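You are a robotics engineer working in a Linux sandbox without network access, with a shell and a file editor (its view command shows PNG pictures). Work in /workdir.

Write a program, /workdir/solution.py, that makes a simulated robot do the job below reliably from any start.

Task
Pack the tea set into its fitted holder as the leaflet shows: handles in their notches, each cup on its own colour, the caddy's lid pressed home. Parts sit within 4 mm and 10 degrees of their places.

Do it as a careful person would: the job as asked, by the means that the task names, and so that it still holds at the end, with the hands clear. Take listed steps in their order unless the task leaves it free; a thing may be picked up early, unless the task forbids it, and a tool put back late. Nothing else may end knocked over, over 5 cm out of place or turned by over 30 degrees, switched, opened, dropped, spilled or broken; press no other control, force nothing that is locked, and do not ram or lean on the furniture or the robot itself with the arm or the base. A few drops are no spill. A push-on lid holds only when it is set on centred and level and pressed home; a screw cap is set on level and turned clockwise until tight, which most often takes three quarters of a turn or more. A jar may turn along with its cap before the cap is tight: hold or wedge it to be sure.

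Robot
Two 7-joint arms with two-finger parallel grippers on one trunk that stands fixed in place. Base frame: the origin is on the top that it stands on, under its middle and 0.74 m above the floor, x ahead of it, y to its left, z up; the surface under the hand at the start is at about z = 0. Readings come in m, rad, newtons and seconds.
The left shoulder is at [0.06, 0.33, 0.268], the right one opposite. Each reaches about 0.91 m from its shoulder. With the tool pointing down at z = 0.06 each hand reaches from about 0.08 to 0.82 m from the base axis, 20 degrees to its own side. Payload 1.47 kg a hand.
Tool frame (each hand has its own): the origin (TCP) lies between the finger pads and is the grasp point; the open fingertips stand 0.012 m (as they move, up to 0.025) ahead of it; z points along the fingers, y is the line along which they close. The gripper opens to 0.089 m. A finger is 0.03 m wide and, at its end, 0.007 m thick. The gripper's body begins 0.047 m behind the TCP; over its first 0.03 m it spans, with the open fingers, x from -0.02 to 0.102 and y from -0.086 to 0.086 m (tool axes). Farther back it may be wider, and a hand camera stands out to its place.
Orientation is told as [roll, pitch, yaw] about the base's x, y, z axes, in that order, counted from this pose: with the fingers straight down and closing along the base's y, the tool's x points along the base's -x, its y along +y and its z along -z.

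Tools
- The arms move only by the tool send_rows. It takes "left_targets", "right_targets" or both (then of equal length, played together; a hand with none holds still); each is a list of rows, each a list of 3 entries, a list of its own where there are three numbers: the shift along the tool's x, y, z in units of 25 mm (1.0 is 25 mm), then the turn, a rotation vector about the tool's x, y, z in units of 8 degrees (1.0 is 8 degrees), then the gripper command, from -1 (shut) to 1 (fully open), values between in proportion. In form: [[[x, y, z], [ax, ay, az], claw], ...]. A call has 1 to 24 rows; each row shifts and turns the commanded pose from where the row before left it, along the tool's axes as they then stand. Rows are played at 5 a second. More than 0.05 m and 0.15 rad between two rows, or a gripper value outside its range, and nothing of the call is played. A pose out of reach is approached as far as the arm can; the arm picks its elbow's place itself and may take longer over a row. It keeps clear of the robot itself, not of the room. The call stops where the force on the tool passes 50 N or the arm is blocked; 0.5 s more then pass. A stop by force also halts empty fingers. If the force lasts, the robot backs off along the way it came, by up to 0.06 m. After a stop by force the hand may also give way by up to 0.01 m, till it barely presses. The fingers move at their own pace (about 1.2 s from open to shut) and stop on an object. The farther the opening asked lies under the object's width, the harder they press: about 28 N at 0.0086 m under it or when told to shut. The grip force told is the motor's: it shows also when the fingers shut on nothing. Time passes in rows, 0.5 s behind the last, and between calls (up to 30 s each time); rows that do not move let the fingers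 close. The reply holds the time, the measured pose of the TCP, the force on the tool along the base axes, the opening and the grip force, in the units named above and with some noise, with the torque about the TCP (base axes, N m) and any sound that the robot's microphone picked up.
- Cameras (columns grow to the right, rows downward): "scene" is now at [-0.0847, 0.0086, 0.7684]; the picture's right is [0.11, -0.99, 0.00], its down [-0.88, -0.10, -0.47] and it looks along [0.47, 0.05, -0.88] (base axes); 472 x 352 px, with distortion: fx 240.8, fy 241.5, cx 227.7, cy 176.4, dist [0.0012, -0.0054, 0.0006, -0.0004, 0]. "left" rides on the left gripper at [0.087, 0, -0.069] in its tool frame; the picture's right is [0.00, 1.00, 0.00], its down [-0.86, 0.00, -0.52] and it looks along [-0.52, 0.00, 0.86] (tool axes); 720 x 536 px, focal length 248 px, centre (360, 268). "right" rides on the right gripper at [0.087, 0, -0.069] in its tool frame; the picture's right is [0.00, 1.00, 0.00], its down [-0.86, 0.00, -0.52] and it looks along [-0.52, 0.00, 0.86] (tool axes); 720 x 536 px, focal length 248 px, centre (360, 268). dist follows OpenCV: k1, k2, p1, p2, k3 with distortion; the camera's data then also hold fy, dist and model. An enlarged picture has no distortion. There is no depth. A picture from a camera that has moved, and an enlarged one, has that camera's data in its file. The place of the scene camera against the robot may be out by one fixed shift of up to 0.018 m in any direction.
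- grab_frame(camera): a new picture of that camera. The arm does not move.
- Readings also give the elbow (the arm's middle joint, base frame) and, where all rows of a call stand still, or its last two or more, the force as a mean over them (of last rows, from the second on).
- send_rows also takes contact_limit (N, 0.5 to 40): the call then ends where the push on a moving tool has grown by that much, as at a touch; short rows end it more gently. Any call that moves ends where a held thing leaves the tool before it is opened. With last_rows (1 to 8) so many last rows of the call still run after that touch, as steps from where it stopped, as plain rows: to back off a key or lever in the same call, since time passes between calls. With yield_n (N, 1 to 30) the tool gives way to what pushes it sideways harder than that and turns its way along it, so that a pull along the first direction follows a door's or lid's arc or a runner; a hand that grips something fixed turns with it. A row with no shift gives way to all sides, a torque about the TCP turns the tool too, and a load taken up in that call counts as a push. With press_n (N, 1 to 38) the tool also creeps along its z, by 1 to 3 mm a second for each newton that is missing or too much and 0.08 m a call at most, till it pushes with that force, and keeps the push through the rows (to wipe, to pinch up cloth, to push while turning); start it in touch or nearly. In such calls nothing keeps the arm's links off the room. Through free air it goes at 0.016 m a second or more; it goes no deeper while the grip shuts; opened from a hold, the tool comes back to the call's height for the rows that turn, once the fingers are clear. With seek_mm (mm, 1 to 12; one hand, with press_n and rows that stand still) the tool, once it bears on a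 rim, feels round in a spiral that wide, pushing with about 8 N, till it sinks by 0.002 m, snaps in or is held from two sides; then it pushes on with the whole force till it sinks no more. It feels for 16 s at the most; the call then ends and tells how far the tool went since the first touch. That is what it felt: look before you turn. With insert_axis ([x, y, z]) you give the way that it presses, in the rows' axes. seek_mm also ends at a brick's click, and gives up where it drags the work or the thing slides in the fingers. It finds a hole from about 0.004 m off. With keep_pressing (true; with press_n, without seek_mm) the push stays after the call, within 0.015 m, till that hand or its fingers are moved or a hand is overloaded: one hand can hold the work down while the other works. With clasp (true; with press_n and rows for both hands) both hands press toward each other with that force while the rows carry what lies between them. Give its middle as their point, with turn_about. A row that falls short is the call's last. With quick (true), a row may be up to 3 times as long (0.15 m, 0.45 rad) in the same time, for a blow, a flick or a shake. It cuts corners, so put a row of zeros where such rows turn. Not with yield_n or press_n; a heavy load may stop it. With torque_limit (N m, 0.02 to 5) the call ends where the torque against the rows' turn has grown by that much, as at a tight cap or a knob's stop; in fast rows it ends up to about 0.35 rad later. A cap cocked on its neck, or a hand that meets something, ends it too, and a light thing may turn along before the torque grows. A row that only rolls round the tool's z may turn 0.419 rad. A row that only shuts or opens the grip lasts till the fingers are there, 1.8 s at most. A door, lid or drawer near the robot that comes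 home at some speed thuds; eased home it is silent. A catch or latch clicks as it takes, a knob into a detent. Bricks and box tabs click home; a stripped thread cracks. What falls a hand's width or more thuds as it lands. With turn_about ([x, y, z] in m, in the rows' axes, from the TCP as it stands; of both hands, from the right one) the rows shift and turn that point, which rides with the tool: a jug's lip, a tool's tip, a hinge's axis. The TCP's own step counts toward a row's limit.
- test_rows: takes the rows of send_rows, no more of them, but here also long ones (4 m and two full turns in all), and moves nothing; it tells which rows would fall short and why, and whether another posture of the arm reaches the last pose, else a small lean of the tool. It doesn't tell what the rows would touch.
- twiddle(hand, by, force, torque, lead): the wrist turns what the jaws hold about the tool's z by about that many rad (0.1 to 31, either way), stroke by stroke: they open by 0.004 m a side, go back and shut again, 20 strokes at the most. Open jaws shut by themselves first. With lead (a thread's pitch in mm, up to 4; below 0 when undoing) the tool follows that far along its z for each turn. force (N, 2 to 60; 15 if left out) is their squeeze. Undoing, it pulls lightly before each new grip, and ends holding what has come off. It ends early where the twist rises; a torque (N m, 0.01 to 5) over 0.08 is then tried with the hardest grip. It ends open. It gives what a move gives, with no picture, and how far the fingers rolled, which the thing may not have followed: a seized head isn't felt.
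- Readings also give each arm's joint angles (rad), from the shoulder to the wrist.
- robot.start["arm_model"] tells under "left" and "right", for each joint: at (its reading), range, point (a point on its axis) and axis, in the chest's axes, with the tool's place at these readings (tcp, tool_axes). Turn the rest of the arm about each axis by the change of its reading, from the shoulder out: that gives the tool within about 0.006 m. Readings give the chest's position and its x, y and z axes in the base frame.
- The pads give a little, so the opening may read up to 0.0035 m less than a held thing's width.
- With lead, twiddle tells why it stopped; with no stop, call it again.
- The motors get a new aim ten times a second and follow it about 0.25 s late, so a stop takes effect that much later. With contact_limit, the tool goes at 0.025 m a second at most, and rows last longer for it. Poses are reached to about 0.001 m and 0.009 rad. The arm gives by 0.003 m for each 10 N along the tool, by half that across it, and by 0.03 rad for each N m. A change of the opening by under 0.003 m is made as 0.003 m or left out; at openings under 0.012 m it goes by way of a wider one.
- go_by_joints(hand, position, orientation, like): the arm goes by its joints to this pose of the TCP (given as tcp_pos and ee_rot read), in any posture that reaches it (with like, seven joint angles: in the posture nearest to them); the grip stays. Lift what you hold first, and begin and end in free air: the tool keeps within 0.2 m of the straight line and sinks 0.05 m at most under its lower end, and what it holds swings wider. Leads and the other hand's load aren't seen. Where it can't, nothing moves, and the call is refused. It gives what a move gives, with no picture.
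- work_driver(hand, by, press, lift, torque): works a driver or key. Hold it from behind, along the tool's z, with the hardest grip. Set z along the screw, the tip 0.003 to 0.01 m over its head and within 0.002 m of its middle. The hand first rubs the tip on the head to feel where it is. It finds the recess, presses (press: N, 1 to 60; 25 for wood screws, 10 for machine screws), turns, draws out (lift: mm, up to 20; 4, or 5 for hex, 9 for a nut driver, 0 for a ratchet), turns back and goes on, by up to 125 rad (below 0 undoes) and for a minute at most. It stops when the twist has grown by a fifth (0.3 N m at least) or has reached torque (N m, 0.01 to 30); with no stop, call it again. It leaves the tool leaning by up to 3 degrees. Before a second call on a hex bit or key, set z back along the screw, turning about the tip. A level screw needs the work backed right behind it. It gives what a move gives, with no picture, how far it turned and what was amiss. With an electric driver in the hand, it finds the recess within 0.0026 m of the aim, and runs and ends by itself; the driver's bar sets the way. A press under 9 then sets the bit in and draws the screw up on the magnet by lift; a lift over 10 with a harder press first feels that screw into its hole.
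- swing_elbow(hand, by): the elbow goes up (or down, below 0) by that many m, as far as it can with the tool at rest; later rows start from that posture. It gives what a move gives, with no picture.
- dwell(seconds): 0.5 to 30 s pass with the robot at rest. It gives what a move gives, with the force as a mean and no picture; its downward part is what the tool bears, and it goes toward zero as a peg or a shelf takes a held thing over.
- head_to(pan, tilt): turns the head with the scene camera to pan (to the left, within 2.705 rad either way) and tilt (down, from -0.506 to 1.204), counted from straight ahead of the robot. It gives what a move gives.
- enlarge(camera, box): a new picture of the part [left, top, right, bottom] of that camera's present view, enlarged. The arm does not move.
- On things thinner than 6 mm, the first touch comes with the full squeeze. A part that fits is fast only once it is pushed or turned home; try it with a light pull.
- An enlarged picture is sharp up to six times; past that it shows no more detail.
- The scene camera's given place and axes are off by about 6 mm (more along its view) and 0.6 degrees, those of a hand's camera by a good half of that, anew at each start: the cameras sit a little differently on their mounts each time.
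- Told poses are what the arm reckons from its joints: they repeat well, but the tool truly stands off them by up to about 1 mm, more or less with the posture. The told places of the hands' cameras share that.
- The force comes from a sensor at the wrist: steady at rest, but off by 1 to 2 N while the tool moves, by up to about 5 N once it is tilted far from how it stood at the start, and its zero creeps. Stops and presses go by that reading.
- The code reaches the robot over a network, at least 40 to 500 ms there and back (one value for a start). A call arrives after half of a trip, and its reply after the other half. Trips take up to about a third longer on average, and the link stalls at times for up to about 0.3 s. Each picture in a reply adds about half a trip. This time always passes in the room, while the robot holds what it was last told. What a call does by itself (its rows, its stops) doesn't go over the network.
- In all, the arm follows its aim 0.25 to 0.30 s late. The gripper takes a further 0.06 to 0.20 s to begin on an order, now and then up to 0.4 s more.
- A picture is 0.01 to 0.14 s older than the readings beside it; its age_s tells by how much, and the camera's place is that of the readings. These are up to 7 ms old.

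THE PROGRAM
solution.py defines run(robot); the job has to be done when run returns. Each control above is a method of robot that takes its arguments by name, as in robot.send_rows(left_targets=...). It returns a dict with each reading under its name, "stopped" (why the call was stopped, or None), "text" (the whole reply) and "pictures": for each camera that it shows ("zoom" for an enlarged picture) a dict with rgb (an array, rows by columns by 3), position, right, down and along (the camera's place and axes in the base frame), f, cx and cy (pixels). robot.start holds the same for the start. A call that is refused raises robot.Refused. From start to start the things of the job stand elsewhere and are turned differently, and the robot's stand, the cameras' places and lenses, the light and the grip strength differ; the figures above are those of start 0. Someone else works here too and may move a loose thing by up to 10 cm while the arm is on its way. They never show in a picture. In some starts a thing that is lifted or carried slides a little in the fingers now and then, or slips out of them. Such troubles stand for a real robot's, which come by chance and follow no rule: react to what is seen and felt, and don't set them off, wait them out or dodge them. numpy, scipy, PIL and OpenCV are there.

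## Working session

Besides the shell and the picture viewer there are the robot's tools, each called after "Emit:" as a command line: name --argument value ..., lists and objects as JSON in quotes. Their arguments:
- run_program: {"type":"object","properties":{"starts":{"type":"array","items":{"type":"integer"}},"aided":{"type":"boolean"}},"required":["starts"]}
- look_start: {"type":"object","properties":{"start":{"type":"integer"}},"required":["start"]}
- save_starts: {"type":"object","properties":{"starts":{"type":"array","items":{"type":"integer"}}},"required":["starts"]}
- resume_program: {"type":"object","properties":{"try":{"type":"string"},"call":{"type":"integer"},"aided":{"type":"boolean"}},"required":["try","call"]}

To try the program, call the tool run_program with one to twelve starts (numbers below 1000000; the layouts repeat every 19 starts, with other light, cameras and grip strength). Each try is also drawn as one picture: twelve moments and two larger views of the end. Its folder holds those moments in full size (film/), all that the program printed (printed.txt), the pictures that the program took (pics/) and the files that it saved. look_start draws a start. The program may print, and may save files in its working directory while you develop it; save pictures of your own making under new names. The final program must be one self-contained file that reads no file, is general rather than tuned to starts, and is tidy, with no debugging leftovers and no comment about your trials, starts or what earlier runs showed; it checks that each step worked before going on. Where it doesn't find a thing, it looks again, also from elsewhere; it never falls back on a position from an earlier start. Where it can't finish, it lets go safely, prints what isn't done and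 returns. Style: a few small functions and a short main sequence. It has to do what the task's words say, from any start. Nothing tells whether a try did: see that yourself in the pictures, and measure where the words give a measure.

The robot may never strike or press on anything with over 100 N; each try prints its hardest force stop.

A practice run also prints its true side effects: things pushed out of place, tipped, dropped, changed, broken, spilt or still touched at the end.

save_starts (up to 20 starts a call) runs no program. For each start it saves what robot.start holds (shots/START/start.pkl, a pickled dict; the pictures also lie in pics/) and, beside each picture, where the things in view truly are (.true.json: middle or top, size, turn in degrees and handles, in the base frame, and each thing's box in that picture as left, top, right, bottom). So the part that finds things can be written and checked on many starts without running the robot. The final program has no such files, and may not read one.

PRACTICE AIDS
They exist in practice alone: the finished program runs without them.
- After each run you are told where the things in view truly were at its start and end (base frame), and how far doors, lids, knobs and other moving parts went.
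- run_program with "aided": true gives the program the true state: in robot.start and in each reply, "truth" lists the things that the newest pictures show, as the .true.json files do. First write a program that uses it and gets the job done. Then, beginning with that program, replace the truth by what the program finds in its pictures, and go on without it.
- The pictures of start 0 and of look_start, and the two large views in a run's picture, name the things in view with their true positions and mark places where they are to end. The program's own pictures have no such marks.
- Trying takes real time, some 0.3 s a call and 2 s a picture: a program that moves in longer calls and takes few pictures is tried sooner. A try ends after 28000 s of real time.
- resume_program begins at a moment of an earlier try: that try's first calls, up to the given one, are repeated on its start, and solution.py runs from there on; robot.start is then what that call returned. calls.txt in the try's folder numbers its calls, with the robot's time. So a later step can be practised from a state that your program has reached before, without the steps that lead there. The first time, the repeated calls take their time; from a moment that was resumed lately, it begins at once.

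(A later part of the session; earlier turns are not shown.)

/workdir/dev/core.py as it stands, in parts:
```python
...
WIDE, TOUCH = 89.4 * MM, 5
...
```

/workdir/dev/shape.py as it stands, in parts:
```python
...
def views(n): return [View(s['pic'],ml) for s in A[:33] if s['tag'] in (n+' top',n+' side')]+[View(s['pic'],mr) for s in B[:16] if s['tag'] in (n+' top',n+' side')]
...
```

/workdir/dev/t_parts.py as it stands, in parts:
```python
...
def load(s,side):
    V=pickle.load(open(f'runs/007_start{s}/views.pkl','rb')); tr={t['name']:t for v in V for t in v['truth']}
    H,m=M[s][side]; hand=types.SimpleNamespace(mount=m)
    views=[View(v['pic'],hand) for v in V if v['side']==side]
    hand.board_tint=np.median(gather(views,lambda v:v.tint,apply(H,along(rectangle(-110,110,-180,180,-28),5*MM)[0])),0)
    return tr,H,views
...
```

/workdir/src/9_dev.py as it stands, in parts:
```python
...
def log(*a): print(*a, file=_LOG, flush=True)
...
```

Emit:
run_program --starts '[38,40,41,42,43,45]' --aided true

```text
start 38: the program ran to its end; ended at 487 s after 253 calls; force stops 0; side effects: none; picture: runs/012_start38/film.png
truly, at the start (base frame, m): clay teapot middle [0.466, 0.24, 0.032], turned -78.0 degrees; deep infuser middle [0.422, 0.442, 0.021], turned -43.0 degrees; clay teapot lid middle [0.494, 0.377, 0.02], turned -177.0 degrees; white pitcher middle [0.239, 0.248, 0.035], turned -170.0 degrees; shallow sieve middle [0.225, 0.421, 0.015], turned -51.0 degrees; small white cup middle [0.404, -0.357, 0.024], turned -133.0 degrees; small green cup middle [0.39, -0.255, 0.024], turned 153.0 degrees; small blue cup middle [0.289, -0.247, 0.024], turned 37.0 degrees; small yellow cup middle [0.379, -0.179, 0.024], turned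 -105.0 degrees; red tea caddy middle [0.445, -0.18, 0.034], turned -90.0 degrees; bamboo tongs middle [0.493, -0.035, 0.014], turned -80.0 degrees; gold caddy lid middle [0.182, -0.081, 0.011], turned -14.0 degrees; fitted tea holder middle [0.32, 0.03, 0.02], turned -90.0 degrees; tea board middle [0.35, 0.03, 0.003], turned -90.0 degrees; tea set leaflet middle [0.625, 0.03, 0.133], turned -90.0 degrees
truly, at the end (base frame, m): clay teapot middle [0.369, 0.111, 0.046], turned -90.0 degrees; deep infuser middle [0.368, 0.112, 0.058], turned -119.0 degrees; clay teapot lid middle [0.368, 0.111, 0.082], turned 153.0 degrees; white pitcher middle [0.368, 0.003, 0.049], turned -90.0 degrees; shallow sieve middle [0.368, 0.008, 0.073], turned -95.0 degrees; small white cup middle [0.294, 0.126, 0.038], turned -104.0 degrees; small green cup middle [0.295, 0.062, 0.038], turned -131.0 degrees; small blue cup middle [0.295, -0.001, 0.038], turned 67.0 degrees; small yellow cup middle [0.295, -0.066, 0.038], turned -13.0 degrees; red tea caddy middle [0.368, -0.073, 0.048], turned -44.0 degrees; bamboo tongs middle [0.247, 0.03, 0.036], turned -90.0 degrees; gold caddy lid middle [0.368, -0.073, 0.072], turned 62.0 degrees
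truly, parts that move: television wall switch turns from -8 (shut) to 8 (open) degrees: 8 at the start, 8 to 8 on the way, 8 at the end
The tea set is packed.

start 40: the program ran to its end; ended at 709 s after 337 calls; force stops 0; side effects: none; picture: runs/012_start40/film.png
truly, at the start (base frame, m): clay teapot middle [0.426, 0.288, 0.032], turned 87.0 degrees; deep infuser middle [0.416, 0.494, 0.021], turned 104.0 degrees; clay teapot lid middle [0.415, 0.412, 0.02], turned 120.0 degrees; white pitcher middle [0.232, 0.296, 0.035], turned -17.0 degrees; shallow sieve middle [0.218, 0.434, 0.015], turned -157.0 degrees; small white cup middle [0.248, -0.156, 0.024], turned 75.0 degrees; small green cup middle [0.373, -0.288, 0.024], turned -97.0 degrees; small blue cup middle [0.187, -0.29, 0.022], turned -18.0 degrees; small yellow cup middle [0.4, -0.125, 0.024], turned 153.0 degrees; red tea caddy middle [0.477, -0.099, 0.034], turned -124.0 degrees; bamboo tongs middle [0.458, 0.138, 0.014], turned -79.0 degrees; gold caddy lid middle [0.414, -0.199, 0.014], turned 41.0 degrees; tea set leaflet middle [0.626, 0.138, 0.133], turned -90.0 degrees; fitted tea holder middle [0.32, 0.08, 0.02], turned -90.0 degrees; tea board middle [0.35, 0.08, 0.003], turned -90.0 degrees
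truly, at the end (base frame, m): clay teapot middle [0.368, 0.162, 0.052], turned -91.0 degrees; deep infuser middle [0.363, 0.165, 0.062], turned 10.0 degrees; clay teapot lid middle [0.356, 0.166, 0.086], turned 73.0 degrees; white pitcher middle [0.368, 0.053, 0.049], turned -90.0 degrees; shallow sieve middle [0.369, 0.057, 0.073], turned 128.0 degrees; small white cup middle [0.295, 0.177, 0.038], turned 62.0 degrees; small green cup middle [0.294, 0.112, 0.038], turned -19.0 degrees; small blue cup middle [0.293, 0.049, 0.038], turned 116.0 degrees; small yellow cup middle [0.295, -0.015, 0.038], turned -117.0 degrees; red tea caddy middle [0.368, -0.022, 0.048], turned -95.0 degrees; bamboo tongs middle [0.247, 0.08, 0.036], turned -90.0 degrees; gold caddy lid middle [0.368, -0.022, 0.072], turned 132.0 degrees
pitcher: stopped in row 9 (left hand): the held thing left the tool; the commanded pose is now the measured one
teapot lid: it does not sit in its seat
Not packed: teapot lid

start 41: the program crashed; ended at 761 s after 348 calls; force stops 0; side effects: none; picture: runs/012_start41/film.png
truly, at the start (base frame, m): clay teapot middle [0.425, 0.301, 0.032], turned 110.0 degrees; deep infuser middle [0.38, 0.408, 0.024], turned -170.0 degrees; clay teapot lid middle [0.361, 0.489, 0.018], turned -157.0 degrees; white pitcher middle [0.182, 0.284, 0.033], turned 130.0 degrees; shallow sieve middle [0.177, 0.39, 0.009], turned 126.0 degrees; small white cup middle [0.347, -0.248, 0.024], turned -11.0 degrees; small green cup middle [0.224, -0.101, 0.024], turned -80.0 degrees; small blue cup middle [0.077, -0.207, 0.018], turned -1.0 degrees; small yellow cup middle [0.385, -0.116, 0.024], turned -15.0 degrees; red tea caddy middle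 [0.466, -0.136, 0.034], turned 135.0 degrees; bamboo tongs middle [0.446, 0.144, 0.014], turned 99.0 degrees; gold caddy lid middle [0.444, -0.286, 0.014], turned -28.0 degrees; tea set leaflet middle [0.621, 0.093, 0.133], turned -89.0 degrees; fitted tea holder middle [0.32, 0.08, 0.02], turned -90.0 degrees; tea board middle [0.35, 0.08, 0.003], turned -90.0 degrees
truly, at the end (base frame, m): clay teapot middle [0.425, 0.301, 0.032], turned 110.0 degrees; deep infuser middle [0.38, 0.408, 0.024], turned -170.0 degrees; clay teapot lid middle [0.361, 0.49, 0.018], turned -157.0 degrees; white pitcher middle [0.182, 0.284, 0.033], turned 130.0 degrees; shallow sieve middle [0.177, 0.39, 0.009], turned 126.0 degrees; small white cup middle [0.294, 0.178, 0.043], turned 26.0 degrees; small green cup middle [0.294, 0.112, 0.038], turned -81.0 degrees; small blue cup middle [0.294, 0.049, 0.038], turned -2.0 degrees; small yellow cup middle [0.295, -0.015, 0.038], turned 72.0 degrees; red tea caddy middle [0.369, -0.022, 0.048], turned 149.0 degrees; bamboo tongs middle [0.446, 0.144, 0.014], turned 99.0 degrees; gold caddy lid middle [0.369, -0.022, 0.072], turned 47.0 degrees; tea set leaflet middle [0.621, 0.093, 0.133], turned -89.0 degrees; tea board middle [0.35, 0.08, 0.003], turned -90.0 degrees; fitted tea holder middle [0.32, 0.08, 0.02], turned -90.0 degrees
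short
white cup: it does not sit in its seat
white cup: no grip has room
white cup: no grip has room
tongs: the arm fell short
Traceback (most recent call last):
  File "solution.py", line 872, in pack
    self.put(part, self.pick(part, grip), spin)
                   ~~~~~~~~~^^^^^^^^^^^^
  File "solution.py", line 781, in pick
    pose, score = match(part, part.pose, [self.view_from(raised(part.pose @ grip, 0.06), NEAR_BOX)])
                                          ~~~~~~~~~~~~~~^^^^^^^^^^^^^^^^^^^^^^^^^^^^^^^^^^^^^^^^^^
  File "solution.py", line 655, in view_from
    self.hand.travel(pose, self.cloud())
    ~~~~~~~~~~~~~~~~^^^^^^^^^^^^^^^^^^^^
  File "solution.py", line 573, in travel
    self.move(*map(raised, path, maximum_filter1d(lifts, 3)), goal, step=step * 1.2)
    ~~~~~~~~~^^^^^^^^^^^^^^^^^^^^^^^^^^^^^^^^^^^^^^^^^^^^^^^^^^^^^^^^^^^^^^^^^^^^^^^
  File "solution.py", line 559, in move
    raise Setback('the arm fell short')
<run_path>.Setback: the arm fell short

During handling of the above exception, another exception occurred:

Traceback (most recent call last):
  File "solution.py", line 900, in run
    job.pack(part)
    ~~~~~~~~^^^^^^
  File "solution.py", line 878, in pack
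    self.let_go(part)
    ~~~~~~~~~~~^^^^^^
  File "solution.py", line 840, in let_go
    self.hand.move(raised(self.hand.pose, 0.05), step=10 * MM)
    ~~~~~~~~~~~~~~^^^^^^^^^^^^^^^^^^^^^^^^^^^^^^^^^^^^^^^^^^^^
  File "solution.py", line 559, in move
    raise Setback('the arm fell short')
<run_path>.Setback: the arm fell short

During handling of the above exception, another exception occurred:

Traceback (most recent call last):
  File "solution.py", line 906, in run
    job.look_round(part)
    ~~~~~~~~~~~~~~^^^^^^
  File "solution.py", line 727, in look_round
    hand = self.use(min(self.hands, key=lambda hand: norm(near[:2, 3] - hand.base)))
  File "solution.py", line 648, in use
    self.rest()
    ~~~~~~~~~^^
  File "solution.py", line 643, in rest
    self.hand.move(raised(self.hand.pose, max(0, 0.2 - self.hand.pose[2, 3])), step=40 * MM)
    ~~~~~~~~~~~~~~^^^^^^^^^^^^^^^^^^^^^^^^^^^^^^^^^^^^^^^^^^^^^^^^^^^^^^^^^^^^^^^^^^^^^^^^^^
  File "solution.py", line 559, in move
    raise Setback('the arm fell short')
<run_path>.Setback: the arm fell short

start 42: the program ran to its end; ended at 882 s after 409 calls; force stops 0; side effects: none; picture: runs/012_start42/film.png
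truly, at the start (base frame, m): clay teapot middle [0.425, 0.101, 0.032], turned 110.0 degrees; deep infuser middle [0.454, 0.204, 0.024], turned -96.0 degrees; clay teapot lid middle [0.351, 0.257, 0.02], turned -166.0 degrees; white pitcher middle [0.248, 0.107, 0.035], turned -80.0 degrees; shallow sieve middle [0.269, 0.237, 0.015], turned 4.0 degrees; small white cup middle [0.494, -0.439, 0.024], turned -59.0 degrees; small green cup middle [0.338, -0.391, 0.024], turned 177.0 degrees; small yellow cup middle [0.35, -0.33, 0.024], turned -90.0 degrees; red tea caddy middle [0.469, -0.245, 0.034], turned 175.0 degrees; bamboo tongs middle [0.465, -0.12, 0.014], turned -90.0 degrees; gold caddy lid middle [0.328, -0.5, 0.014], turned -75.0 degrees; tea set leaflet middle [0.631, -0.137, 0.133], turned -90.0 degrees; tea board middle [0.35, -0.12, 0.003], turned -90.0 degrees; fitted tea holder middle [0.32, -0.12, 0.02], turned -90.0 degrees
truly, at the end (base frame, m): clay teapot middle [0.371, -0.03, 0.046], turned -89.0 degrees; deep infuser middle [0.371, -0.03, 0.058], turned -137.0 degrees; clay teapot lid middle [0.371, -0.03, 0.082], turned 167.0 degrees; white pitcher middle [0.375, -0.139, 0.049], turned -87.0 degrees; shallow sieve middle [0.375, -0.134, 0.073], turned -10.0 degrees; small white cup middle [0.296, -0.018, 0.038], turned -26.0 degrees; small green cup middle [0.299, -0.083, 0.038], turned -136.0 degrees; small blue cup middle [0.181, -0.468, 0.021], turned 49.0 degrees; small yellow cup middle [0.304, -0.209, 0.038], turned -58.0 degrees; red tea caddy middle [0.362, -0.198, 0.055], turned -112.0 degrees; bamboo tongs middle [0.252, -0.116, 0.036], turned -88.0 degrees; gold caddy lid middle [0.328, -0.5, 0.014], turned -75.0 degrees
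caddy: it does not go into its seat
caddy: it does not go into its seat
tongs: it is not where it was
tongs: the grip missed it
tongs: it does not sit in its seat
tongs: it is not where it was
Not packed: caddy, caddy lid, blue cup, tongs

start 43: the program ran to its end; ended at 1767 s after 874 calls; force stops 0; side effects: none; picture: runs/012_start43/film.png
truly, at the start (base frame, m): clay teapot middle [0.425, 0.201, 0.032], turned 110.0 degrees; deep infuser middle [0.408, 0.361, 0.024], turned 162.0 degrees; clay teapot lid middle [0.516, 0.231, 0.017], turned 76.0 degrees; white pitcher middle [0.181, 0.38, 0.033], turned 101.0 degrees; shallow sieve middle [0.175, 0.235, 0.009], turned 34.0 degrees; small white cup middle [0.363, -0.293, 0.024], turned -14.0 degrees; small green cup middle [0.385, -0.413, 0.024], turned -103.0 degrees; small blue cup middle [0.225, -0.297, 0.024], turned -32.0 degrees; small yellow cup middle [0.369, -0.201, 0.024], turned -70.0 degrees; red tea caddy middle [0.445, -0.23, 0.034], turned -90.0 degrees; bamboo tongs middle [0.463, -0.038, 0.014], turned -82.0 degrees; gold caddy lid middle [0.508, -0.375, 0.013], turned -151.0 degrees; fitted tea holder middle [0.32, -0.02, 0.02], turned -90.0 degrees; tea board middle [0.35, -0.02, 0.003], turned -90.0 degrees; tea set leaflet middle [0.623, -0.09, 0.133], turned -90.0 degrees
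truly, at the end (base frame, m): clay teapot middle [0.362, 0.078, 0.046], turned -90.0 degrees; deep infuser middle [0.363, 0.08, 0.058], turned 97.0 degrees; clay teapot lid middle [0.363, 0.079, 0.082], turned 47.0 degrees; white pitcher middle [0.363, -0.028, 0.049], turned -90.0 degrees; shallow sieve middle [0.364, -0.024, 0.073], turned -12.0 degrees; small white cup middle [0.298, 0.067, 0.052], turned -8.0 degrees; small green cup middle [0.298, 0.005, 0.052], turned -12.0 degrees; small blue cup middle [0.293, -0.062, 0.052], turned 81.0 degrees; small yellow cup middle [0.292, -0.128, 0.052], turned -90.0 degrees; red tea caddy middle [0.362, -0.098, 0.053], turned -29.0 degrees; bamboo tongs middle [0.241, -0.03, 0.039], turned -90.0 degrees; gold caddy lid middle [0.508, -0.375, 0.013], turned -151.0 degrees
teapot lid: it does not sit in its seat
caddy: it does not go into its seat
caddy: no grip has room
caddy: no grip has room
caddy: no grip has room
white cup: it does not go into its seat
white cup: it does not go into its seat
white cup: it does not go into its seat
white cup: it does not go into its seat
green cup: it does not go into its seat
blue cup: it does not go into its seat
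blue cup: it does not go into its seat
blue cup: stopped in row 3 (right hand): the held thing left the tool; the commanded pose is now the measured one
blue cup: it does not go into its seat
yellow cup: it does not go into its seat
yellow cup: it does not go into its seat
yellow cup: it does not go into its seat
yellow cup: it does not go into its seat
tongs: it does not go into its seat
tongs: it does not go into its seat
tongs: it does not go into its seat
tongs: it does not go into its seat
Not packed: teapot lid, caddy, caddy lid, white cup, blue cup, yellow cup, tongs

start 45: the program ran to its end; ended at 682 s after 354 calls; force stops 0; side effects: none; picture: runs/012_start45/film.png
truly, at the start (base frame, m): clay teapot middle [0.476, 0.299, 0.032], turned 95.0 degrees; deep infuser middle [0.358, 0.467, 0.024], turned 134.0 degrees; clay teapot lid middle [0.201, 0.27, 0.02], turned -12.0 degrees; white pitcher middle [0.463, 0.463, 0.035], turned -87.0 degrees; small white cup middle [0.348, -0.195, 0.024], turned 104.0 degrees; small green cup middle [0.179, -0.102, 0.021], turned 89.0 degrees; small blue cup middle [0.181, -0.207, 0.021], turned -77.0 degrees; small yellow cup middle [0.491, -0.035, 0.024], turned -73.0 degrees; red tea caddy middle [0.484, 0.175, 0.034], turned 98.0 degrees; bamboo tongs middle [0.315, -0.133, 0.014], turned -8.0 degrees; gold caddy lid middle [0.425, -0.256, 0.014], turned -172.0 degrees; tea set leaflet middle [0.625, 0.08, 0.133], turned -90.0 degrees; tea board middle [0.35, 0.08, 0.003], turned -90.0 degrees; fitted tea holder middle [0.32, 0.08, 0.02], turned -90.0 degrees
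truly, at the end (base frame, m): clay teapot middle [0.368, 0.161, 0.046], turned -90.0 degrees; deep infuser middle [0.369, 0.161, 0.058], turned 47.0 degrees; clay teapot lid middle [0.368, 0.16, 0.082], turned -12.0 degrees; white pitcher middle [0.368, 0.053, 0.049], turned -90.0 degrees; shallow sieve middle [0.369, 0.057, 0.073], turned -105.0 degrees; small white cup middle [0.295, 0.177, 0.038], turned 103.0 degrees; small green cup middle [0.295, 0.112, 0.038], turned 179.0 degrees; small blue cup middle [0.295, 0.049, 0.038], turned 14.0 degrees; small yellow cup middle [0.295, -0.016, 0.038], turned 17.0 degrees; red tea caddy middle [0.369, -0.024, 0.048], turned 82.0 degrees; bamboo tongs middle [0.247, 0.08, 0.036], turned -90.0 degrees; gold caddy lid middle [0.369, -0.024, 0.072], turned -117.0 degrees
truly, parts that move: television wall switch turns from -8 (shut) to 8 (open) degrees: 8 at the start, 8 to 8 on the way, 8 at the end
teapot lid: it does not sit in its seat
tongs: it does not sit in its seat
Not packed: teapot lid
```

```bash
cd /workdir && cat > L <<'E'
#!/bin/bash
# L run from-pattern count : full log lines
grep -n -m1 -A${3:-40} -- "$2" runs/$1*/log.txt | sed -e 's/the force on the tool changed by as much as was asked; the commanded pose now lies on the line of the rows[^.]*/TOUCH/' -e "s/{'contact_limit': \([0-9]*\)}/c\1/" -e 's/ {} / /' -e 's/ None / /' | cut -c1-${4:-230}
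E
cat > H <<'E'
#!/bin/bash
grep -n -v "^   " runs/$1*/log.txt | cut -c1-150 | sed -n "${2:-1},${3:-400}p"
E
chmod +x L H; ./L 012_start40 "plan teapot" 75
```

```text
61:plan teapot left (0, 165, 0) (0, 165, 0) 0.08 0.83 tries 1
62-   rows left 12 [424.7 288.5 107.5 | 0.6 -0.4 -107.9] off [-0.2 -1.2 0.2 | 0.0 0.2 -0.2] w 69.9 [-0.1 -0.3  0. ] 164.7 
63-   pic 51 left
64-close teapot [426.0 286.8 5.7 | -0.5 -0.6 87.0] moved [-1.0 0.2 -0.7 | -0.0 -1.3 0.1] 0.51
65-   rows left 2 [425.6 285.5 92.6 | 0.3 0.5 -107.9] off [-0.8 0.3 -0.5 | 0.1 -0.2 -0.1] w 69.9 [ 0.1 -0.1 -0.2] 166.2 
66-   rows left 12 c5 [426.3 286.0 46.9 | 0.3 0.5 -107.9] off [-0.2 0.8 0.2 | 0.1 -0.2 -0.1] w 69.9 [ 0.  -0.3 -0.2] 169.2 
67-   rows left 2 [426.3 286.2 47.0 | 0.2 0.8 -107.9] off [0.2 -0.1 -0.1 | 0.1 0.3 0.0] w 54.7 [ 0.1  0.1 -0.1] 171.0 
68-   rows left 3 [425.5 286.2 61.4 | 0.2 0.8 -107.9] off [-0.3 -0.8 0.6 | 0.0 0.0 -0.0] w 54.7 [ 0.4 -0.4 -1.1] 172.3 
69-   pic 56 left
70-held teapot [-0.6 -0.0 40.5 | -0.1 0.3 164.9] slid [-0.7 -0.4 0.8 | 0.3 0.1 0.2] 0.46
71-   rows left 27 [371.1 166.4 91.3 | -0.1 0.3 82.7] off [0.0 -0.1 -0.8 | 0.2 -0.0 0.1] w 54.7 [ 0.  -0.1 -1.3] 178.5 
72-   rows left 27 [367.5 161.6 87.5 | -0.1 0.3 75.2] off [0.1 0.0 -0.9 | 0.1 0.0 -0.1] w 54.7 [ 0.4 -0.3 -1.5] 179.8 
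73-   pic 59 left
74-held teapot [-0.3 0.1 39.9 | -0.1 0.5 164.8] slid [0.3 -0.2 0.7 | 0.0 0.3 0.1] 0.61
75-hover [320.2 80.0 34.4 | 0.0 -0.0 0.2] 0.62 off [0.1 -0.3 1.2 | 0.3 0.2 0.2]
76-   rows left 2 [368.1 161.4 79.0 | -0.1 0.3 75.2] off [0.1 -0.2 0.3 | 0.1 -0.3 -0.2] w 54.7 [ 0.2 -0.2 -1.6] 181.4 
77-   rows left 6 c5 [368.1 161.8 60.9 | -0.2 0.8 74.7] off [-0.2 -0.1 -4.6 | 0.2 0.3 0.3] w 54.7 [-0.5  0.4  0.4] stopped in row 6 (left hand): the force on the tool changed by as much as was asked; the commanded pose now lies on
78-lowered teapot [-0.0 0.3 0.6 | 0.2 -0.3 -0.3]
79-   rows left 2 [368.1 161.8 60.8 | -0.2 0.8 74.7] off [-0.0 0.0 0.1 | -0.0 0.0 0.0] w 64.4 [ 0.1 -0.2  0.3] 184.8 
80-   rows left 7 [367.6 161.3 110.6 | -0.2 0.8 74.7] off [0.6 0.4 0.2 | 0.0 0.0 0.0] w 64.9 [-0.1 -0.3 -0.3] 186.9 
81-   pic 64 left
82-check teapot [0.4 0.1 0.6 | 0.0 -0.0 -0.2] 0.67
83-level [-0.0 0.3 0.0 | -0.0 -0.0 -0.1]
84-plan pitcher left (0, 180, 0) (0, 180, 0) 0.98 0.01 tries 1
85-   rows left 15 [227.1 296.8 117.3 | -0.3 -0.8 162.9] off [0.3 -0.1 -0.9 | -0.0 -0.6 -0.0] w 64.4 [ 0.1 -0.3 -0.4] 191.8 
86-   pic 68 left
87-close pitcher [227.0 297.2 6.2 | 0.2 -0.1 -16.9] moved [0.3 0.2 -0.0 | -0.1 -0.4 0.2] 0.63
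88-   rows left 2 [226.1 297.2 101.4 | -0.1 0.1 163.3] off [-0.8 0.1 -0.0 | -0.1 -0.0 -0.2] w 64.4 [ 0.  -0.3  0. ] 194.0 
89-   rows left 12 c5 [227.7 296.6 55.8 | 0.0 0.2 162.9] off [0.9 0.2 0.6 | -0.2 0.1 0.2] w 64.4 [ 0.  -0.2  0.1] 197.1 
90-   rows left 2 [227.8 296.5 56.0 | -0.1 0.3 162.8] off [0.1 0.1 -0.2 | 0.1 0.1 0.1] w 52.0 [ 0.5 -0.1  0.1] 198.8 
91-   rows left 3 [227.4 296.7 71.1 | -0.1 0.3 162.8] off [-0.4 -0.1 -0.1 | -0.0 -0.0 0.0] w 52.0 [ 0.  -0.2 -0.8] 200.1 
92-   pic 73 left
93-held pitcher [-1.6 -0.0 49.9 | -0.1 0.1 180.0] slid [-0.4 -0.3 -0.0 | 0.0 -0.1 -0.3] 0.49
94-   rows left 23 [294.6 237.5 113.9 | -0.1 0.1 138.2] off [-181.1 73.2 -17.7 | 0.3 0.1 -48.0] w 14.0 [-0.1  0.2 -0.3] stopped in row 9 (left hand): the held thing left the tool; the commanded pose is now the measured one 203.4 s
95-   rows left 2 [294.7 237.5 114.0 | -0.1 0.1 138.2] off [0.1 -0.1 -0.1 | 0.0 0.0 0.0] w 60.0 [ 0.1 -0.2  0. ] 205.5 
96-   rows left 7 [294.5 237.6 163.6 | -0.1 0.1 138.2] off [-0.2 0.1 0.4 | -0.0 -0.0 0.0] w 60.0 [ 0.1 -0.2  0.1] 207.6 
97-SETBACK pitcher stopped in row 9 (left hand): the held thing left the tool; the commanded pose is now the measured one
98-   rows left 11 [294.2 237.4 219.6 | 0.1 0.2 78.4] off [0.2 0.5 0.4 | -0.1 0.2 0.1] w 60.0 [ 0.5 -0.4  0. ] 210.5 
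99-   pic 78 left
100-   rows left 13 [295.3 238.2 219.6 | -0.2 -0.4 158.6] off [0.3 -0.8 0.4 | 0.2 -0.4 -0.1] w 60.0 [ 0.1 -0.1  0. ] 214.1 
101-   pic 80 left
102-   rows left 14 [294.1 237.8 221.0 | 0.0 -0.1 -121.7] off [-0.1 -0.7 -1.0 | 0.0 -0.1 0.2] w 60.0 [ 0.  -0.2 -0.1] 217.9 
103-   pic 82 left
104-found pitcher [265.8 267.7 5.9 | 0.2 0.0 -31.2] 0.74
105-plan pitcher left (0, 150, 0) (0, 150, 0) 0.04 0.11 tries 1
106-   rows left 18 [265.9 266.3 115.9 | -0.2 0.3 119.1] off [1.2 0.5 0.2 | 0.1 0.4 -0.3] w 65.1 [ 0.3 -0.3 -0.1] 228.1 
107-   pic 86 left
108-close pitcher [266.1 267.7 6.4 | 0.1 -0.1 -31.4] moved [0.3 0.1 0.4 | -0.1 -0.1 -0.2] 0.69
109-   rows left 2 [265.0 267.9 101.9 | -0.1 0.1 118.6] off [-0.7 0.7 -0.3 | -0.0 0.1 0.0] w 65.1 [0.3 0.1 0.2] 229.6 
110-   rows left 12 c5 [266.7 268.0 55.9 | -0.1 0.1 118.6] off [0.0 -0.8 0.7 | -0.0 0.1 0.0] w 65.1 [-0.2 -0.3 -0.2] 232.7 
111-   rows left 2 [266.6 268.0 56.0 | -0.1 0.1 118.6] off [-0.0 0.1 -0.1 | 0.0 0.0 0.0] w 52.0 [-0.2 -0.3  0.1] 234.4 
112-   rows left 3 [266.9 267.5 71.1 | -0.1 0.0 118.6] off [0.6 -0.0 -0.1 | -0.0 -0.1 0.0] w 52.0 [-0.2 -0.5 -0.8] 235.7 
113-   pic 91 left
114-held pitcher [-0.7 0.1 49.6 | 0.1 0.1 150.2] slid [-0.2 0.9 0.0 | -0.2 0.0 -0.2] 0.50
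115-   rows left 19 [367.7 57.5 94.3 | 0.0 0.0 60.2] off [0.2 0.1 1.8 | -0.2 -0.0 0.2] w 52.0 [-0.2  0.  -0.6] 241.1 
116-   pic 93 left
117-held pitcher [-0.7 0.3 49.6 | 0.3 0.3 149.8] slid [-0.2 -0.2 0.0 | -0.2 0.2 0.4] 0.49
118-hover [319.7 79.9 33.9 | 0.0 -0.0 0.2] 0.66 off [-0.0 -0.1 -1.3 | -0.2 0.3 0.3]
119-   rows left 2 [367.4 58.1 88.8 | -0.4 0.4 60.3] off [-0.6 0.2 -0.3 | -0.0 0.3 -0.3] w 52.0 [ 0.   0.2 -0.8] 242.6 
120-   rows left 6 c5 [367.2 56.9 69.8 | -0.6 0.0 59.7] off [0.6 -0.3 -4.3 | 0.1 -0.1 0.2] w 52.0 [0.1 0.  0.2] stopped in row 6 (left hand): the force on the tool changed by as much as was asked; the commanded pose now lies on th
121-lowered pitcher [0.6 0.0 0.3 | 0.2 0.0 -0.2]
122-   rows left 2 [366.9 58.0 69.7 | -0.6 0.0 59.7] off [-0.8 0.8 0.1 | 0.0 0.0 0.0] w 60.5 [ 0.  -0.3  0. ] 245.9 
123-   rows left 7 [367.3 57.4 119.9 | -0.6 0.0 59.7] off [0.3 -0.7 -0.2 | -0.0 0.0 -0.0] w 60.5 [-0.4 -0.2 -0.2] 248.0 
124-   pic 98 left
125-check pitcher [0.4 -0.0 0.5 | -0.0 0.0 0.1] 0.71
126-level [0.1 0.1 0.0 | -0.0 0.0 0.2]
127-plan infuser left (0, 210, 0) (0, 120, 0) 0.00 0.00 tries 1
128-   rows left 24 [415.1 502.9 115.7 | 12.3 -8.1 -150.0] off [-0.4 -0.5 -1.0 | 0.3 -0.0 -0.1] w 60.5 [ 0.2 -0.4 -0.2] 255.0 
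129-   pic 102 left
130-close infuser [416.3 489.3 3.5 | -13.5 0.1 0.7] moved [1.1 0.6 -1.3 | 1.5 -0.6 -0.1] 0.57
131-   rows left 2 [416.0 501.2 98.9 | 11.8 -7.0 -150.0] off [-0.3 0.0 -0.2 | -0.2 -0.2 0.0] w 60.5 [-0.2 -0.5 -0.2] 256.4 
132-   rows left 12 c5 [416.4 501.4 53.5 | 11.9 -7.1 -150.0] off [0.2 -0.0 0.2 | -0.3 -0.3 -0.0] w 60.5 [0.  0.1 0.1] 259.5 
133-   rows left 2 [416.3 501.8 53.8 | 11.4 -6.9 -149.9] off [0.1 -0.3 -0.4 | 0.5 0.2 -0.0] w 46.5 [-0.2 -0.1  0.3] 261.2 
134-   rows left 3 [416.7 501.6 68.3 | 11.4 -6.8 -149.9] off [0.3 0.3 0.5 | -0.0 0.1 -0.0] w 46.5 [-0.3 -0.3 -0.3] 262.5 
135-   pic 107 left
136-held infuser [-0.4 0.1 51.3 | -0.1 -0.1 -150.0] slid [-0.4 0.3 0.5 | 0.2 0.1 -0.0] 0.61
```

```bash
cd /workdir && cat > dev/track.py <<'E'
import sys,pickle,glob,numpy as np
V=pickle.load(open(glob.glob('runs/'+sys.argv[1]+'*')[0]+'/views.pkl','rb'))
last={}
for v in V:
    for t in v['truth'] or []:
        if any(k in t['name'] for k in sys.argv[2:]):
            c=np.array(t['centre'])*1e3; y=t.get('yaw',0)
            if t['name'] not in last or np.abs(c-last[t['name']][0]).max()>1.1 or abs(y-last[t['name']][1])>1.5:
                print(v['n'],t['name'],np.round(c,1),y,np.round(np.array(t['size'])*1e3)); last[t['name']]=(c,y)
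E
python dev/track.py 012_start40 "teapot" holder; ./L 012_start40 "plan teapot lid" 60
```

```text
6 clay teapot [426. 288.  32.] 87.0 [104.  57.  52.]
6 clay teapot lid [415. 412.  20.] 120.0 [46. 46. 28.]
13 fitted tea holder [320.  80.  20.] -90.0 [280. 190.  28.]
56 clay teapot [426. 288.  47.] 87.0 [104.  57.  52.]
59 clay teapot [368. 160.  73.] -90.0 [104.  57.  52.]
64 clay teapot [368. 160.  46.] -90.0 [104.  57.  52.]
142 clay teapot lid [415. 412.  35.] 120.0 [46. 46. 28.]
144 clay teapot lid [366. 162. 101.] 75.0 [46. 46. 28.]
149 clay teapot lid [368. 161.  82.] 74.0 [46. 46. 28.]
328 clay teapot [368. 162.  52.] -91.0 [104.  57.  52.]
328 clay teapot lid [356. 166.  86.] 73.0 [46. 46. 28.]
176:plan teapot lid left (0, 195, 0) (0, 150, 0) 0.57 0.60 tries 1
177-   rows left 17 [415.7 411.0 109.0 | -3.2 -0.4 -165.0] off [0.6 -0.1 0.2 | -0.0 -0.2 0.4] w 28.8 [ 0.2 -0.3  0. ] 312.4 
178-   pic 137 left
179-close teapot lid [413.4 411.7 4.2 | -0.1 1.2 0.3] moved [-1.0 -1.5 -2.5 | -3.1 0.2 -0.1] 0.48
180-   rows left 2 [413.7 411.0 92.4 | -0.3 -1.0 -164.5] off [-0.7 0.6 -0.7 | 0.1 0.2 -0.2] w 28.8 [0.1 0.1 0.1] 313.9 
181-   rows left 12 c5 [413.9 411.6 46.5 | -0.3 -1.0 -164.5] off [-0.4 0.0 0.2 | 0.1 0.2 -0.2] w 28.8 [ 0.4 -0.5 -0.2] 316.9 
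182-   rows left 2 [414.1 411.6 46.5 | -0.4 -1.5 -164.5] off [0.2 0.1 -0.0 | 0.1 -0.5 0.0] w 15.2 [ 0.3 -0.4  0. ] 318.6 
183-   rows left 3 [413.9 411.4 61.5 | -0.4 -1.5 -164.5] off [-0.2 0.1 0.0 | 0.0 0.0 0.0] w 15.2 [ 0.6 -0.3 -0.2] 319.9 
184-   pic 142 left
185-held teapot lid [1.3 0.3 40.5 | 0.4 -1.9 -164.8] slid [0.9 -0.0 1.8 | -0.3 -1.5 0.0] 0.42
186-   rows left 17 [365.3 161.9 128.1 | -0.8 -1.5 150.2] off [-2.1 0.2 -0.9 | -0.0 0.3 0.0] w 15.2 [ 0.  -0.3 -0.5] 324.5 
187-   pic 144 left
188-held teapot lid [1.4 0.3 40.2 | 0.5 -1.2 -164.8] slid [0.1 0.1 0.2 | -0.2 0.7 -0.0] 0.46
189-hover [320.3 79.7 33.8 | 0.0 -0.0 0.3] 0.75 off [-1.5 -1.0 0.9 | -0.1 0.4 0.0]
190-   rows left 2 [366.9 161.6 119.8 | -0.8 -1.5 150.3] off [-0.2 -0.1 0.1 | -0.0 -0.5 -0.1] w 15.2 [ 0.   0.  -0.2] 326.1 
191-   rows left 4 c5 [366.8 160.8 108.5 | -0.6 -0.8 149.7] off [0.0 0.6 -4.6 | -0.3 0.2 0.5] w 15.2 [-0.4 -0.5  0.6] stopped in row 4 (left hand): the force on the tool changed by as much as was asked; the commanded pose now lies
192-lowered teapot lid [0.5 -0.7 0.6 | -0.2 -0.3 -0.5]
193-   rows left 2 [367.1 161.2 108.6 | -0.6 -0.8 149.7] off [0.1 -0.5 -0.1 | 0.0 0.0 -0.0] w 24.4 [ 0.3 -0.2 -0.4] 329.2 
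194-   rows left 7 [366.9 161.2 158.3 | -0.6 -0.7 149.7] off [-0.2 0.1 0.3 | 0.1 0.1 -0.0] w 24.4 [ 0.  -0.1 -0.2] 331.3 
195-   pic 149 left
196-check teapot lid [2.7 -1.2 4.1 | 0.0 -0.0 0.0] 0.51
197-SETBACK teapot lid it does not sit in its seat
198-   rows left 13 [367.1 159.9 220.2 | 0.0 0.1 71.5] off [0.7 0.3 -0.2 | 0.0 0.1 -0.4] w 24.4 [ 0.2 -0.2 -0.5] 335.0 
199-   pic 151 left
200-   rows left 13 [367.3 161.0 220.2 | 0.1 0.0 151.1] off [-0.5 -0.3 -0.2 | -0.1 0.0 0.1] w 24.4 [ 0.3 -0.3 -0.1] 338.6 
201-   pic 153 left
202-   rows left 13 [367.2 160.8 219.8 | 0.0 -0.3 -128.9] off [-0.0 -0.5 0.2 | -0.0 -0.3 0.1] w 24.4 [ 0.1 -0.4  0.1] 342.2 
203-   pic 155 left
204-   rows left 2 [367.2 160.8 219.8 | 0.0 -0.3 -129.0] off [-0.3 0.1 -0.2 | -0.0 -0.1 0.1] w 24.4 [ 0.4 -0.2 -0.1] 347.4 
205-   rows left 16 [318.5 479.6 332.0 | -0.3 0.2 -179.6] off [-1.5 0.4 -2.0 | 0.3 0.2 -0.4] w 24.4 [ 0.3 -0.2 -0.1] 351.3 
206-   rows right 8 [370.0 -379.8 239.6 | 0.1 0.1 179.8] off [0.0 -0.2 0.4 | -0.1 0.1 0.2] w 88.8 [-0.1  0.  -0.2] 353.6 
207-   pic 159 right
208-   rows right 15 [270.1 -330.5 241.1 | -0.3 0.0 -89.9] off [-0.5 0.1 -1.1 | 0.3 0.0 -0.1] w 88.8 [0.  0.1 0. ] 357.6 
209-   pic 161 right
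210-   rows right 26 [420.3 -380.4 240.8 | -0.1 -0.3 90.0] off [0.4 -0.3 -0.8 | 0.1 -0.3 -0.0] w 88.8 [ 0.   0.5 -0.5] 363.4 
211-   rows right 26 [420.1 -380.2 241.0 | -0.1 -0.3 90.2] off [0.2 -0.1 -1.0 | 0.1 -0.3 -0.2] w 88.8 [-0.2  0.5 -0.5] 364.6 
212-   pic 164 right
213-   rows right 14 [270.9 -159.8 239.4 | 0.1 0.1 89.7] off [-0.2 -0.9 0.6 | -0.1 0.1 0.3] w 88.8 [ 0.4  0.2 -0.1] 368.3 
214-   pic 166 right
215-   rows right 37 [290.1 -66.8 239.7 | 0.2 -0.2 -87.4] off [1.1 -0.0 0.2 | -0.2 -0.2 -0.0] w 88.8 [-0.2  0.1 -0.3] 374.2 
216-   rows right 37 [289.5 -19.2 239.7 | -0.2 -0.1 -0.1] off [0.5 0.8 0.3 | 0.2 -0.1 0.1] w 88.8 [ 0.3  0.3 -0.3] 377.5 
217-   pic 169 right
218-   rows right 26 [380.6 -19.6 239.1 | -0.2 -0.1 -179.8] off [0.6 -0.4 0.9 | 0.2 -0.1 -0.2] w 88.8 [-0.2  0.3 -0.3] 383.4 
219-   rows right 26 [380.5 -19.7 239.1 | -0.3 -0.1 -179.6] off [0.5 -0.3 0.9 | 0.3 -0.1 -0.4] w 88.8 [-0.3  0.2  0. ] 384.5 
220-   pic 172 right
221-   rows right 15 [320.4 80.0 144.4 | -0.3 -0.4 -90.2] off [-0.2 0.4 -0.4 | 0.3 -0.4 0.3] w 88.8 [-0.1  0.6 -0.3] 392.2 
222-   pic 174 right
223-   rows right 26 [320.5 79.7 143.9 | -0.4 0.1 89.9] off [0.5 -0.5 0.1 | 0.4 0.1 0.2] w 88.8 [ 0.1  0.4 -0.3] 398.1 
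224-   rows right 26 [320.3 79.8 144.1 | -0.4 0.0 90.0] off [0.4 -0.3 -0.1 | 0.4 0.0 0.1] w 88.8 [ 0.2  0.3 -0.3] 399.1 
225-   pic 177 right
226-holder right [320.3 80.2 34.0 | 0.0 0.0 -0.1] mount [2.7 -0.1 -2.8 | 0.3 0.1 0.2] 0.57
227-   rows right 3 [320.0 79.6 200.2 | -0.4 0.0 90.0] off [-0.0 0.5 -0.2 | -0.0 -0.0 0.0] w 88.8 [-0.1  0.2 -0.7] 413.3 
228-   rows right 29 [363.2 -439.5 314.3 | -0.2 -0.5 169.5] off [0.9 0.0 0.7 | 0.1 -0.5 0.1] w 88.8 [ 0.   0.1 -0.3] 418.9 
229-   rows right 29 [320.7 -479.9 329.8 | -0.2 -0.3 179.7] off [0.7 -0.1 0.2 | 0.2 -0.3 0.3] w 88.8 [ 0.  -0.1  0. ] 420.6 
230-   rows left 8 [369.7 379.6 239.2 | 0.0 -0.1 179.8] off [-0.3 0.4 0.8 | 0.0 -0.1 0.2] w 24.4 [ 0.1 -0.2 -0.4] 422.9 
231-   pic 182 left
232-   rows left 15 [269.4 329.8 241.5 | 0.1 0.2 90.0] off [0.2 0.6 -1.5 | -0.1 0.2 -0.0] w 24.4 [ 0.3 -0.3 -0.2] 426.9 
233-   pic 184 left
234-   rows left 26 [419.6 380.0 239.0 | -0.1 0.2 -89.8] off [0.0 -0.4 1.0 | 0.1 0.2 -0.2] w 24.4 [ 0.3 -0.3 -0.1] 432.8 
235-   rows left 26 [419.4 379.8 239.0 | 0.0 0.1 -90.0] off [-0.2 -0.6 1.0 | -0.0 0.1 0.0] w 24.4 [ 0.3 -0.4 -0.3] 433.9 
236-   pic 187 left
```

```bash
cd /workdir && ./H 012_start41 1 70; ./L 012_start41 "plan teapot" 14; cat runs/012_start41/printed.txt | head -20
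```

```text
23:holder right [319.7 79.6 34.0 | -0.0 0.0 -0.3] mount [7.6 -2.2 -1.7 | -0.1 -0.1 0.3] 0.54
47:holder left [316.1 78.7 34.0 | 0.0 -0.0 3.6] mount [-1.5 0.2 -2.3 | 0.2 2.3 -2.6] 0.52
48:found infuser [369.5 410.5 5.9 | -4.2 13.1 -0.0] 0.37
49:found sieve [178.1 382.6 2.2 | 0.7 -0.9 -0.0] 0.31
50:found teapot lid [353.8 487.3 6.5 | -19.5 -3.8 -0.2] 0.35
51:found caddy [465.8 -136.8 5.7 | -0.3 -0.4 -0.0] 0.62
52:found caddy lid [443.0 -286.8 6.3 | 0.2 0.2 -0.0] 0.70
53:found white cup [346.8 -248.4 6.3 | -0.0 -0.9 0.1] 0.79
54:found green cup [224.1 -101.2 5.0 | -0.8 -1.3 0.0] 0.61
55:found blue cup [78.1 -206.5 1.6 | -0.6 -1.4 0.0] 0.69
56:found yellow cup [384.6 -116.2 5.8 | 0.4 -0.2 -0.0] 0.74
57:found tongs [453.0 153.9 -1.1 | 1.1 -2.2 103.4] 0.47
58:leaflet [525.1 105.1 0.0 | -0.0 0.0 4.3] 0.45338345175834477
81:holder right [319.7 79.3 34.0 | -0.0 0.0 -0.3] mount [7.7 -2.5 -1.7 | -0.2 -0.1 0.3] 0.56
105:holder left [316.6 78.9 34.0 | 0.0 0.0 3.2] mount [-0.6 -0.4 -2.3 | 0.1 2.1 -2.3] 0.59
106:found infuser [370.8 410.4 5.7 | -3.9 11.1 0.0] 0.41
107:found sieve [177.3 384.0 1.7 | -0.5 -0.3 -0.0] 0.36
108:found teapot lid [353.2 483.7 9.2 | -13.2 -3.4 -0.1] 0.35
109:found caddy [465.4 -137.0 6.2 | -0.1 -0.5 0.0] 0.63
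110:found caddy lid [443.3 -286.8 6.1 | 0.8 -0.9 0.0] 0.70
111:found white cup [346.6 -248.5 6.4 | 0.1 -0.5 0.1] 0.77
112:found green cup [224.3 -101.2 5.5 | -0.4 -1.6 0.0] 0.66
113:found blue cup [75.9 -205.5 0.3 | 0.9 0.1 0.0] 0.69
114:found yellow cup [384.3 -116.9 6.1 | 0.0 -0.4 -0.0] 0.74
115:found tongs [450.6 152.3 2.0 | -0.7 0.4 98.7] 0.47
138:holder right [319.9 79.5 34.0 | 0.0 0.0 -0.2] mount [7.3 -2.5 -1.8 | -0.2 -0.1 0.3] 0.57
162:holder left [316.6 79.1 34.0 | 0.0 0.0 3.1] mount [-0.5 -0.2 -2.4 | 0.1 2.1 -2.2] 0.58
163:found infuser [379.5 423.2 9.2 | 24.4 -5.4 -1.6] 0.41
164:found sieve [177.7 384.0 2.4 | 1.7 -0.7 -0.0] 0.35
165:found teapot lid [353.7 484.0 8.4 | -13.7 -4.1 0.1] 0.35
166:found caddy [465.9 -137.0 6.1 | -0.1 -0.5 0.0] 0.60
167:found caddy lid [443.5 -286.8 5.9 | 0.6 -0.4 0.0] 0.67
168:found white cup [346.6 -248.5 6.5 | 0.1 -0.3 0.0] 0.78
169:found green cup [224.7 -101.5 5.4 | -0.5 -1.8 0.0] 0.65
170:found blue cup [76.2 -205.9 0.4 | 0.8 -0.1 0.0] 0.69
171:found yellow cup [384.6 -116.9 5.9 | -0.1 -0.5 -0.0] 0.75
172:found tongs [450.6 152.1 2.0 | -0.4 0.6 98.6] 0.48
175:plan caddy right (0, 210, 0) (0, -45, 0) 0.00 0.00 tries 1
178:close caddy [465.0 -136.5 3.8 | 0.1 -0.3 0.0] moved [-0.9 0.5 -2.3 | 0.3 0.2 0.0] 0.73
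184:held caddy [0.5 -0.5 53.1 | 0.0 -0.1 -149.9] slid [0.5 0.5 0.7 | 0.2 -0.2 -0.0] 0.66
187:held caddy [0.3 -0.5 53.0 | 0.5 -0.1 -149.9] slid [-0.2 -0.1 0.1 | -0.5 0.0 -0.0] 0.66
188:hover [320.2 79.8 34.2 | 0.0 0.0 -0.2] 0.63 off [-0.6 -0.6 -0.1 | -0.7 -0.1 -0.2]
191:lowered caddy [0.0 0.8 -1.6 | 0.1 -0.3 -0.4]
195:check caddy [-0.2 -0.2 -2.0 | 0.0 0.0 -0.0] 0.76
196:level [-0.9 0.6 -0.0 | 0.0 0.0 -0.0]
197:plan caddy lid right (0, 150, 0) (0, 225, 0) 0.60 0.00 tries 1
200:close caddy lid [443.3 -286.1 6.2 | -0.3 4.7 0.2] moved [-0.2 0.7 0.3 | -1.0 5.1 0.1] 0.63
206:held caddy lid [1.4 -1.1 29.8 | -0.7 -4.8 150.1] slid [1.1 0.3 -0.5 | 0.9 -4.7 -0.0] 0.52
209:held caddy lid [1.6 -1.0 29.6 | -0.3 -5.2 150.1] slid [0.2 -0.2 0.2 | -0.5 -0.4 0.0] 0.38
210:hover [320.1 80.0 34.4 | 0.0 0.0 -0.2] 0.65 off [0.6 0.3 0.0 | -0.7 -0.2 -0.1]
213:lowered caddy lid [0.7 -0.2 -2.0 | -0.1 -0.1 0.1]
217:check caddy lid [-0.1 -0.4 -1.3 | -0.0 0.0 0.0] 0.51
218:level [0.7 0.3 -0.0 | 0.0 0.0 -0.0]
225:plan white cup right (0, 165, 0) (0, -30, 0) 0.00 0.53 tries 16
228:close white cup [346.9 -248.3 6.5 | -0.4 -0.1 0.0] moved [0.3 0.2 0.1 | -0.4 0.2 -0.0] 0.75
234:held white cup [-0.0 -0.7 46.4 | -0.3 0.4 165.1] slid [0.1 0.4 -1.1 | 0.2 0.1 0.0] 0.57
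241:SETBACK white cup the arm fell short
251:found white cup [329.5 128.7 35.2 | 0.6 0.9 0.0] 0.66
252:plan white cup left (0, 150, 0) (0, 225, 0) 0.00 0.53 tries 1
255:close white cup [329.9 128.9 35.3 | -0.0 0.7 0.0] moved [0.4 0.2 0.2 | -0.6 -0.1 0.0] 0.79
261:held white cup [0.6 -5.1 45.6 | -2.4 -4.7 150.1] slid [3.1 4.1 -0.2 | 2.4 -5.0 -0.1] 0.49
264:held white cup [0.8 -5.0 45.6 | -1.6 -5.1 150.1] slid [0.2 -0.3 -0.0 | -0.8 -0.4 0.0] 0.53
265:hover [320.9 80.6 39.4 | 0.0 0.0 3.6] 0.27 off [-4.0 -1.6 -5.4 | -0.9 -0.1 -0.6]
268:held white cup [0.9 -4.7 45.6 | -0.8 -5.3 150.2] slid [-0.1 -0.2 -0.0 | -0.8 -0.2 0.0] 0.48
269:hover [321.4 80.2 40.0 | 0.0 0.0 3.1] 0.29 off [-1.1 -1.3 -1.0 | -1.0 -0.1 0.7]
272:lowered white cup [0.5 0.6 8.3 | 0.2 -0.2 0.2]
276:held white cup [0.6 -4.5 45.7 | -0.0 -4.8 150.1] slid [-0.4 -0.0 0.0 | -0.8 0.4 -0.0] 0.47
277:hover [323.1 78.8 41.6 | 0.0 0.0 2.8] 0.29 off [-3.7 0.0 -1.8 | -0.9 0.9 0.0]
280:held white cup [0.4 -4.3 45.8 | 0.3 -4.6 150.1] slid [-0.2 -0.1 -0.1 | -0.4 0.3 -0.0] 0.47
281:hover [324.8 77.5 43.5 | 0.0 0.0 2.5] 0.30 off [-2.7 1.1 -1.7 | -0.4 0.1 0.6]
white cup: the arm fell short
white cup: it does not sit in its seat
white cup: no grip has room
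white cup: no grip has room
tongs: the arm fell short
Traceback (most recent call last):
  File "solution.py", line 872, in pack
    self.put(part, self.pick(part, grip), spin)
                   ~~~~~~~~~^^^^^^^^^^^^
  File "solution.py", line 781, in pick
    pose, score = match(part, part.pose, [self.view_from(raised(part.pose @ grip, 0.06), NEAR_BOX)])
                                          ~~~~~~~~~~~~~~^^^^^^^^^^^^^^^^^^^^^^^^^^^^^^^^^^^^^^^^^^
  File "solution.py", line 655, in view_from
    self.hand.travel(pose, self.cloud())
    ~~~~~~~~~~~~~~~~^^^^^^^^^^^^^^^^^^^^
  File "solution.py", line 573, in travel
    self.move(*map(raised, path, maximum_filter1d(lifts, 3)), goal, step=step * 1.2)
    ~~~~~~~~~^^^^^^^^^^^^^^^^^^^^^^^^^^^^^^^^^^^^^^^^^^^^^^^^^^^^^^^^^^^^^^^^^^^^^^^
  File "solution.py", line 559, in move
    raise Setback('the arm fell short')
```

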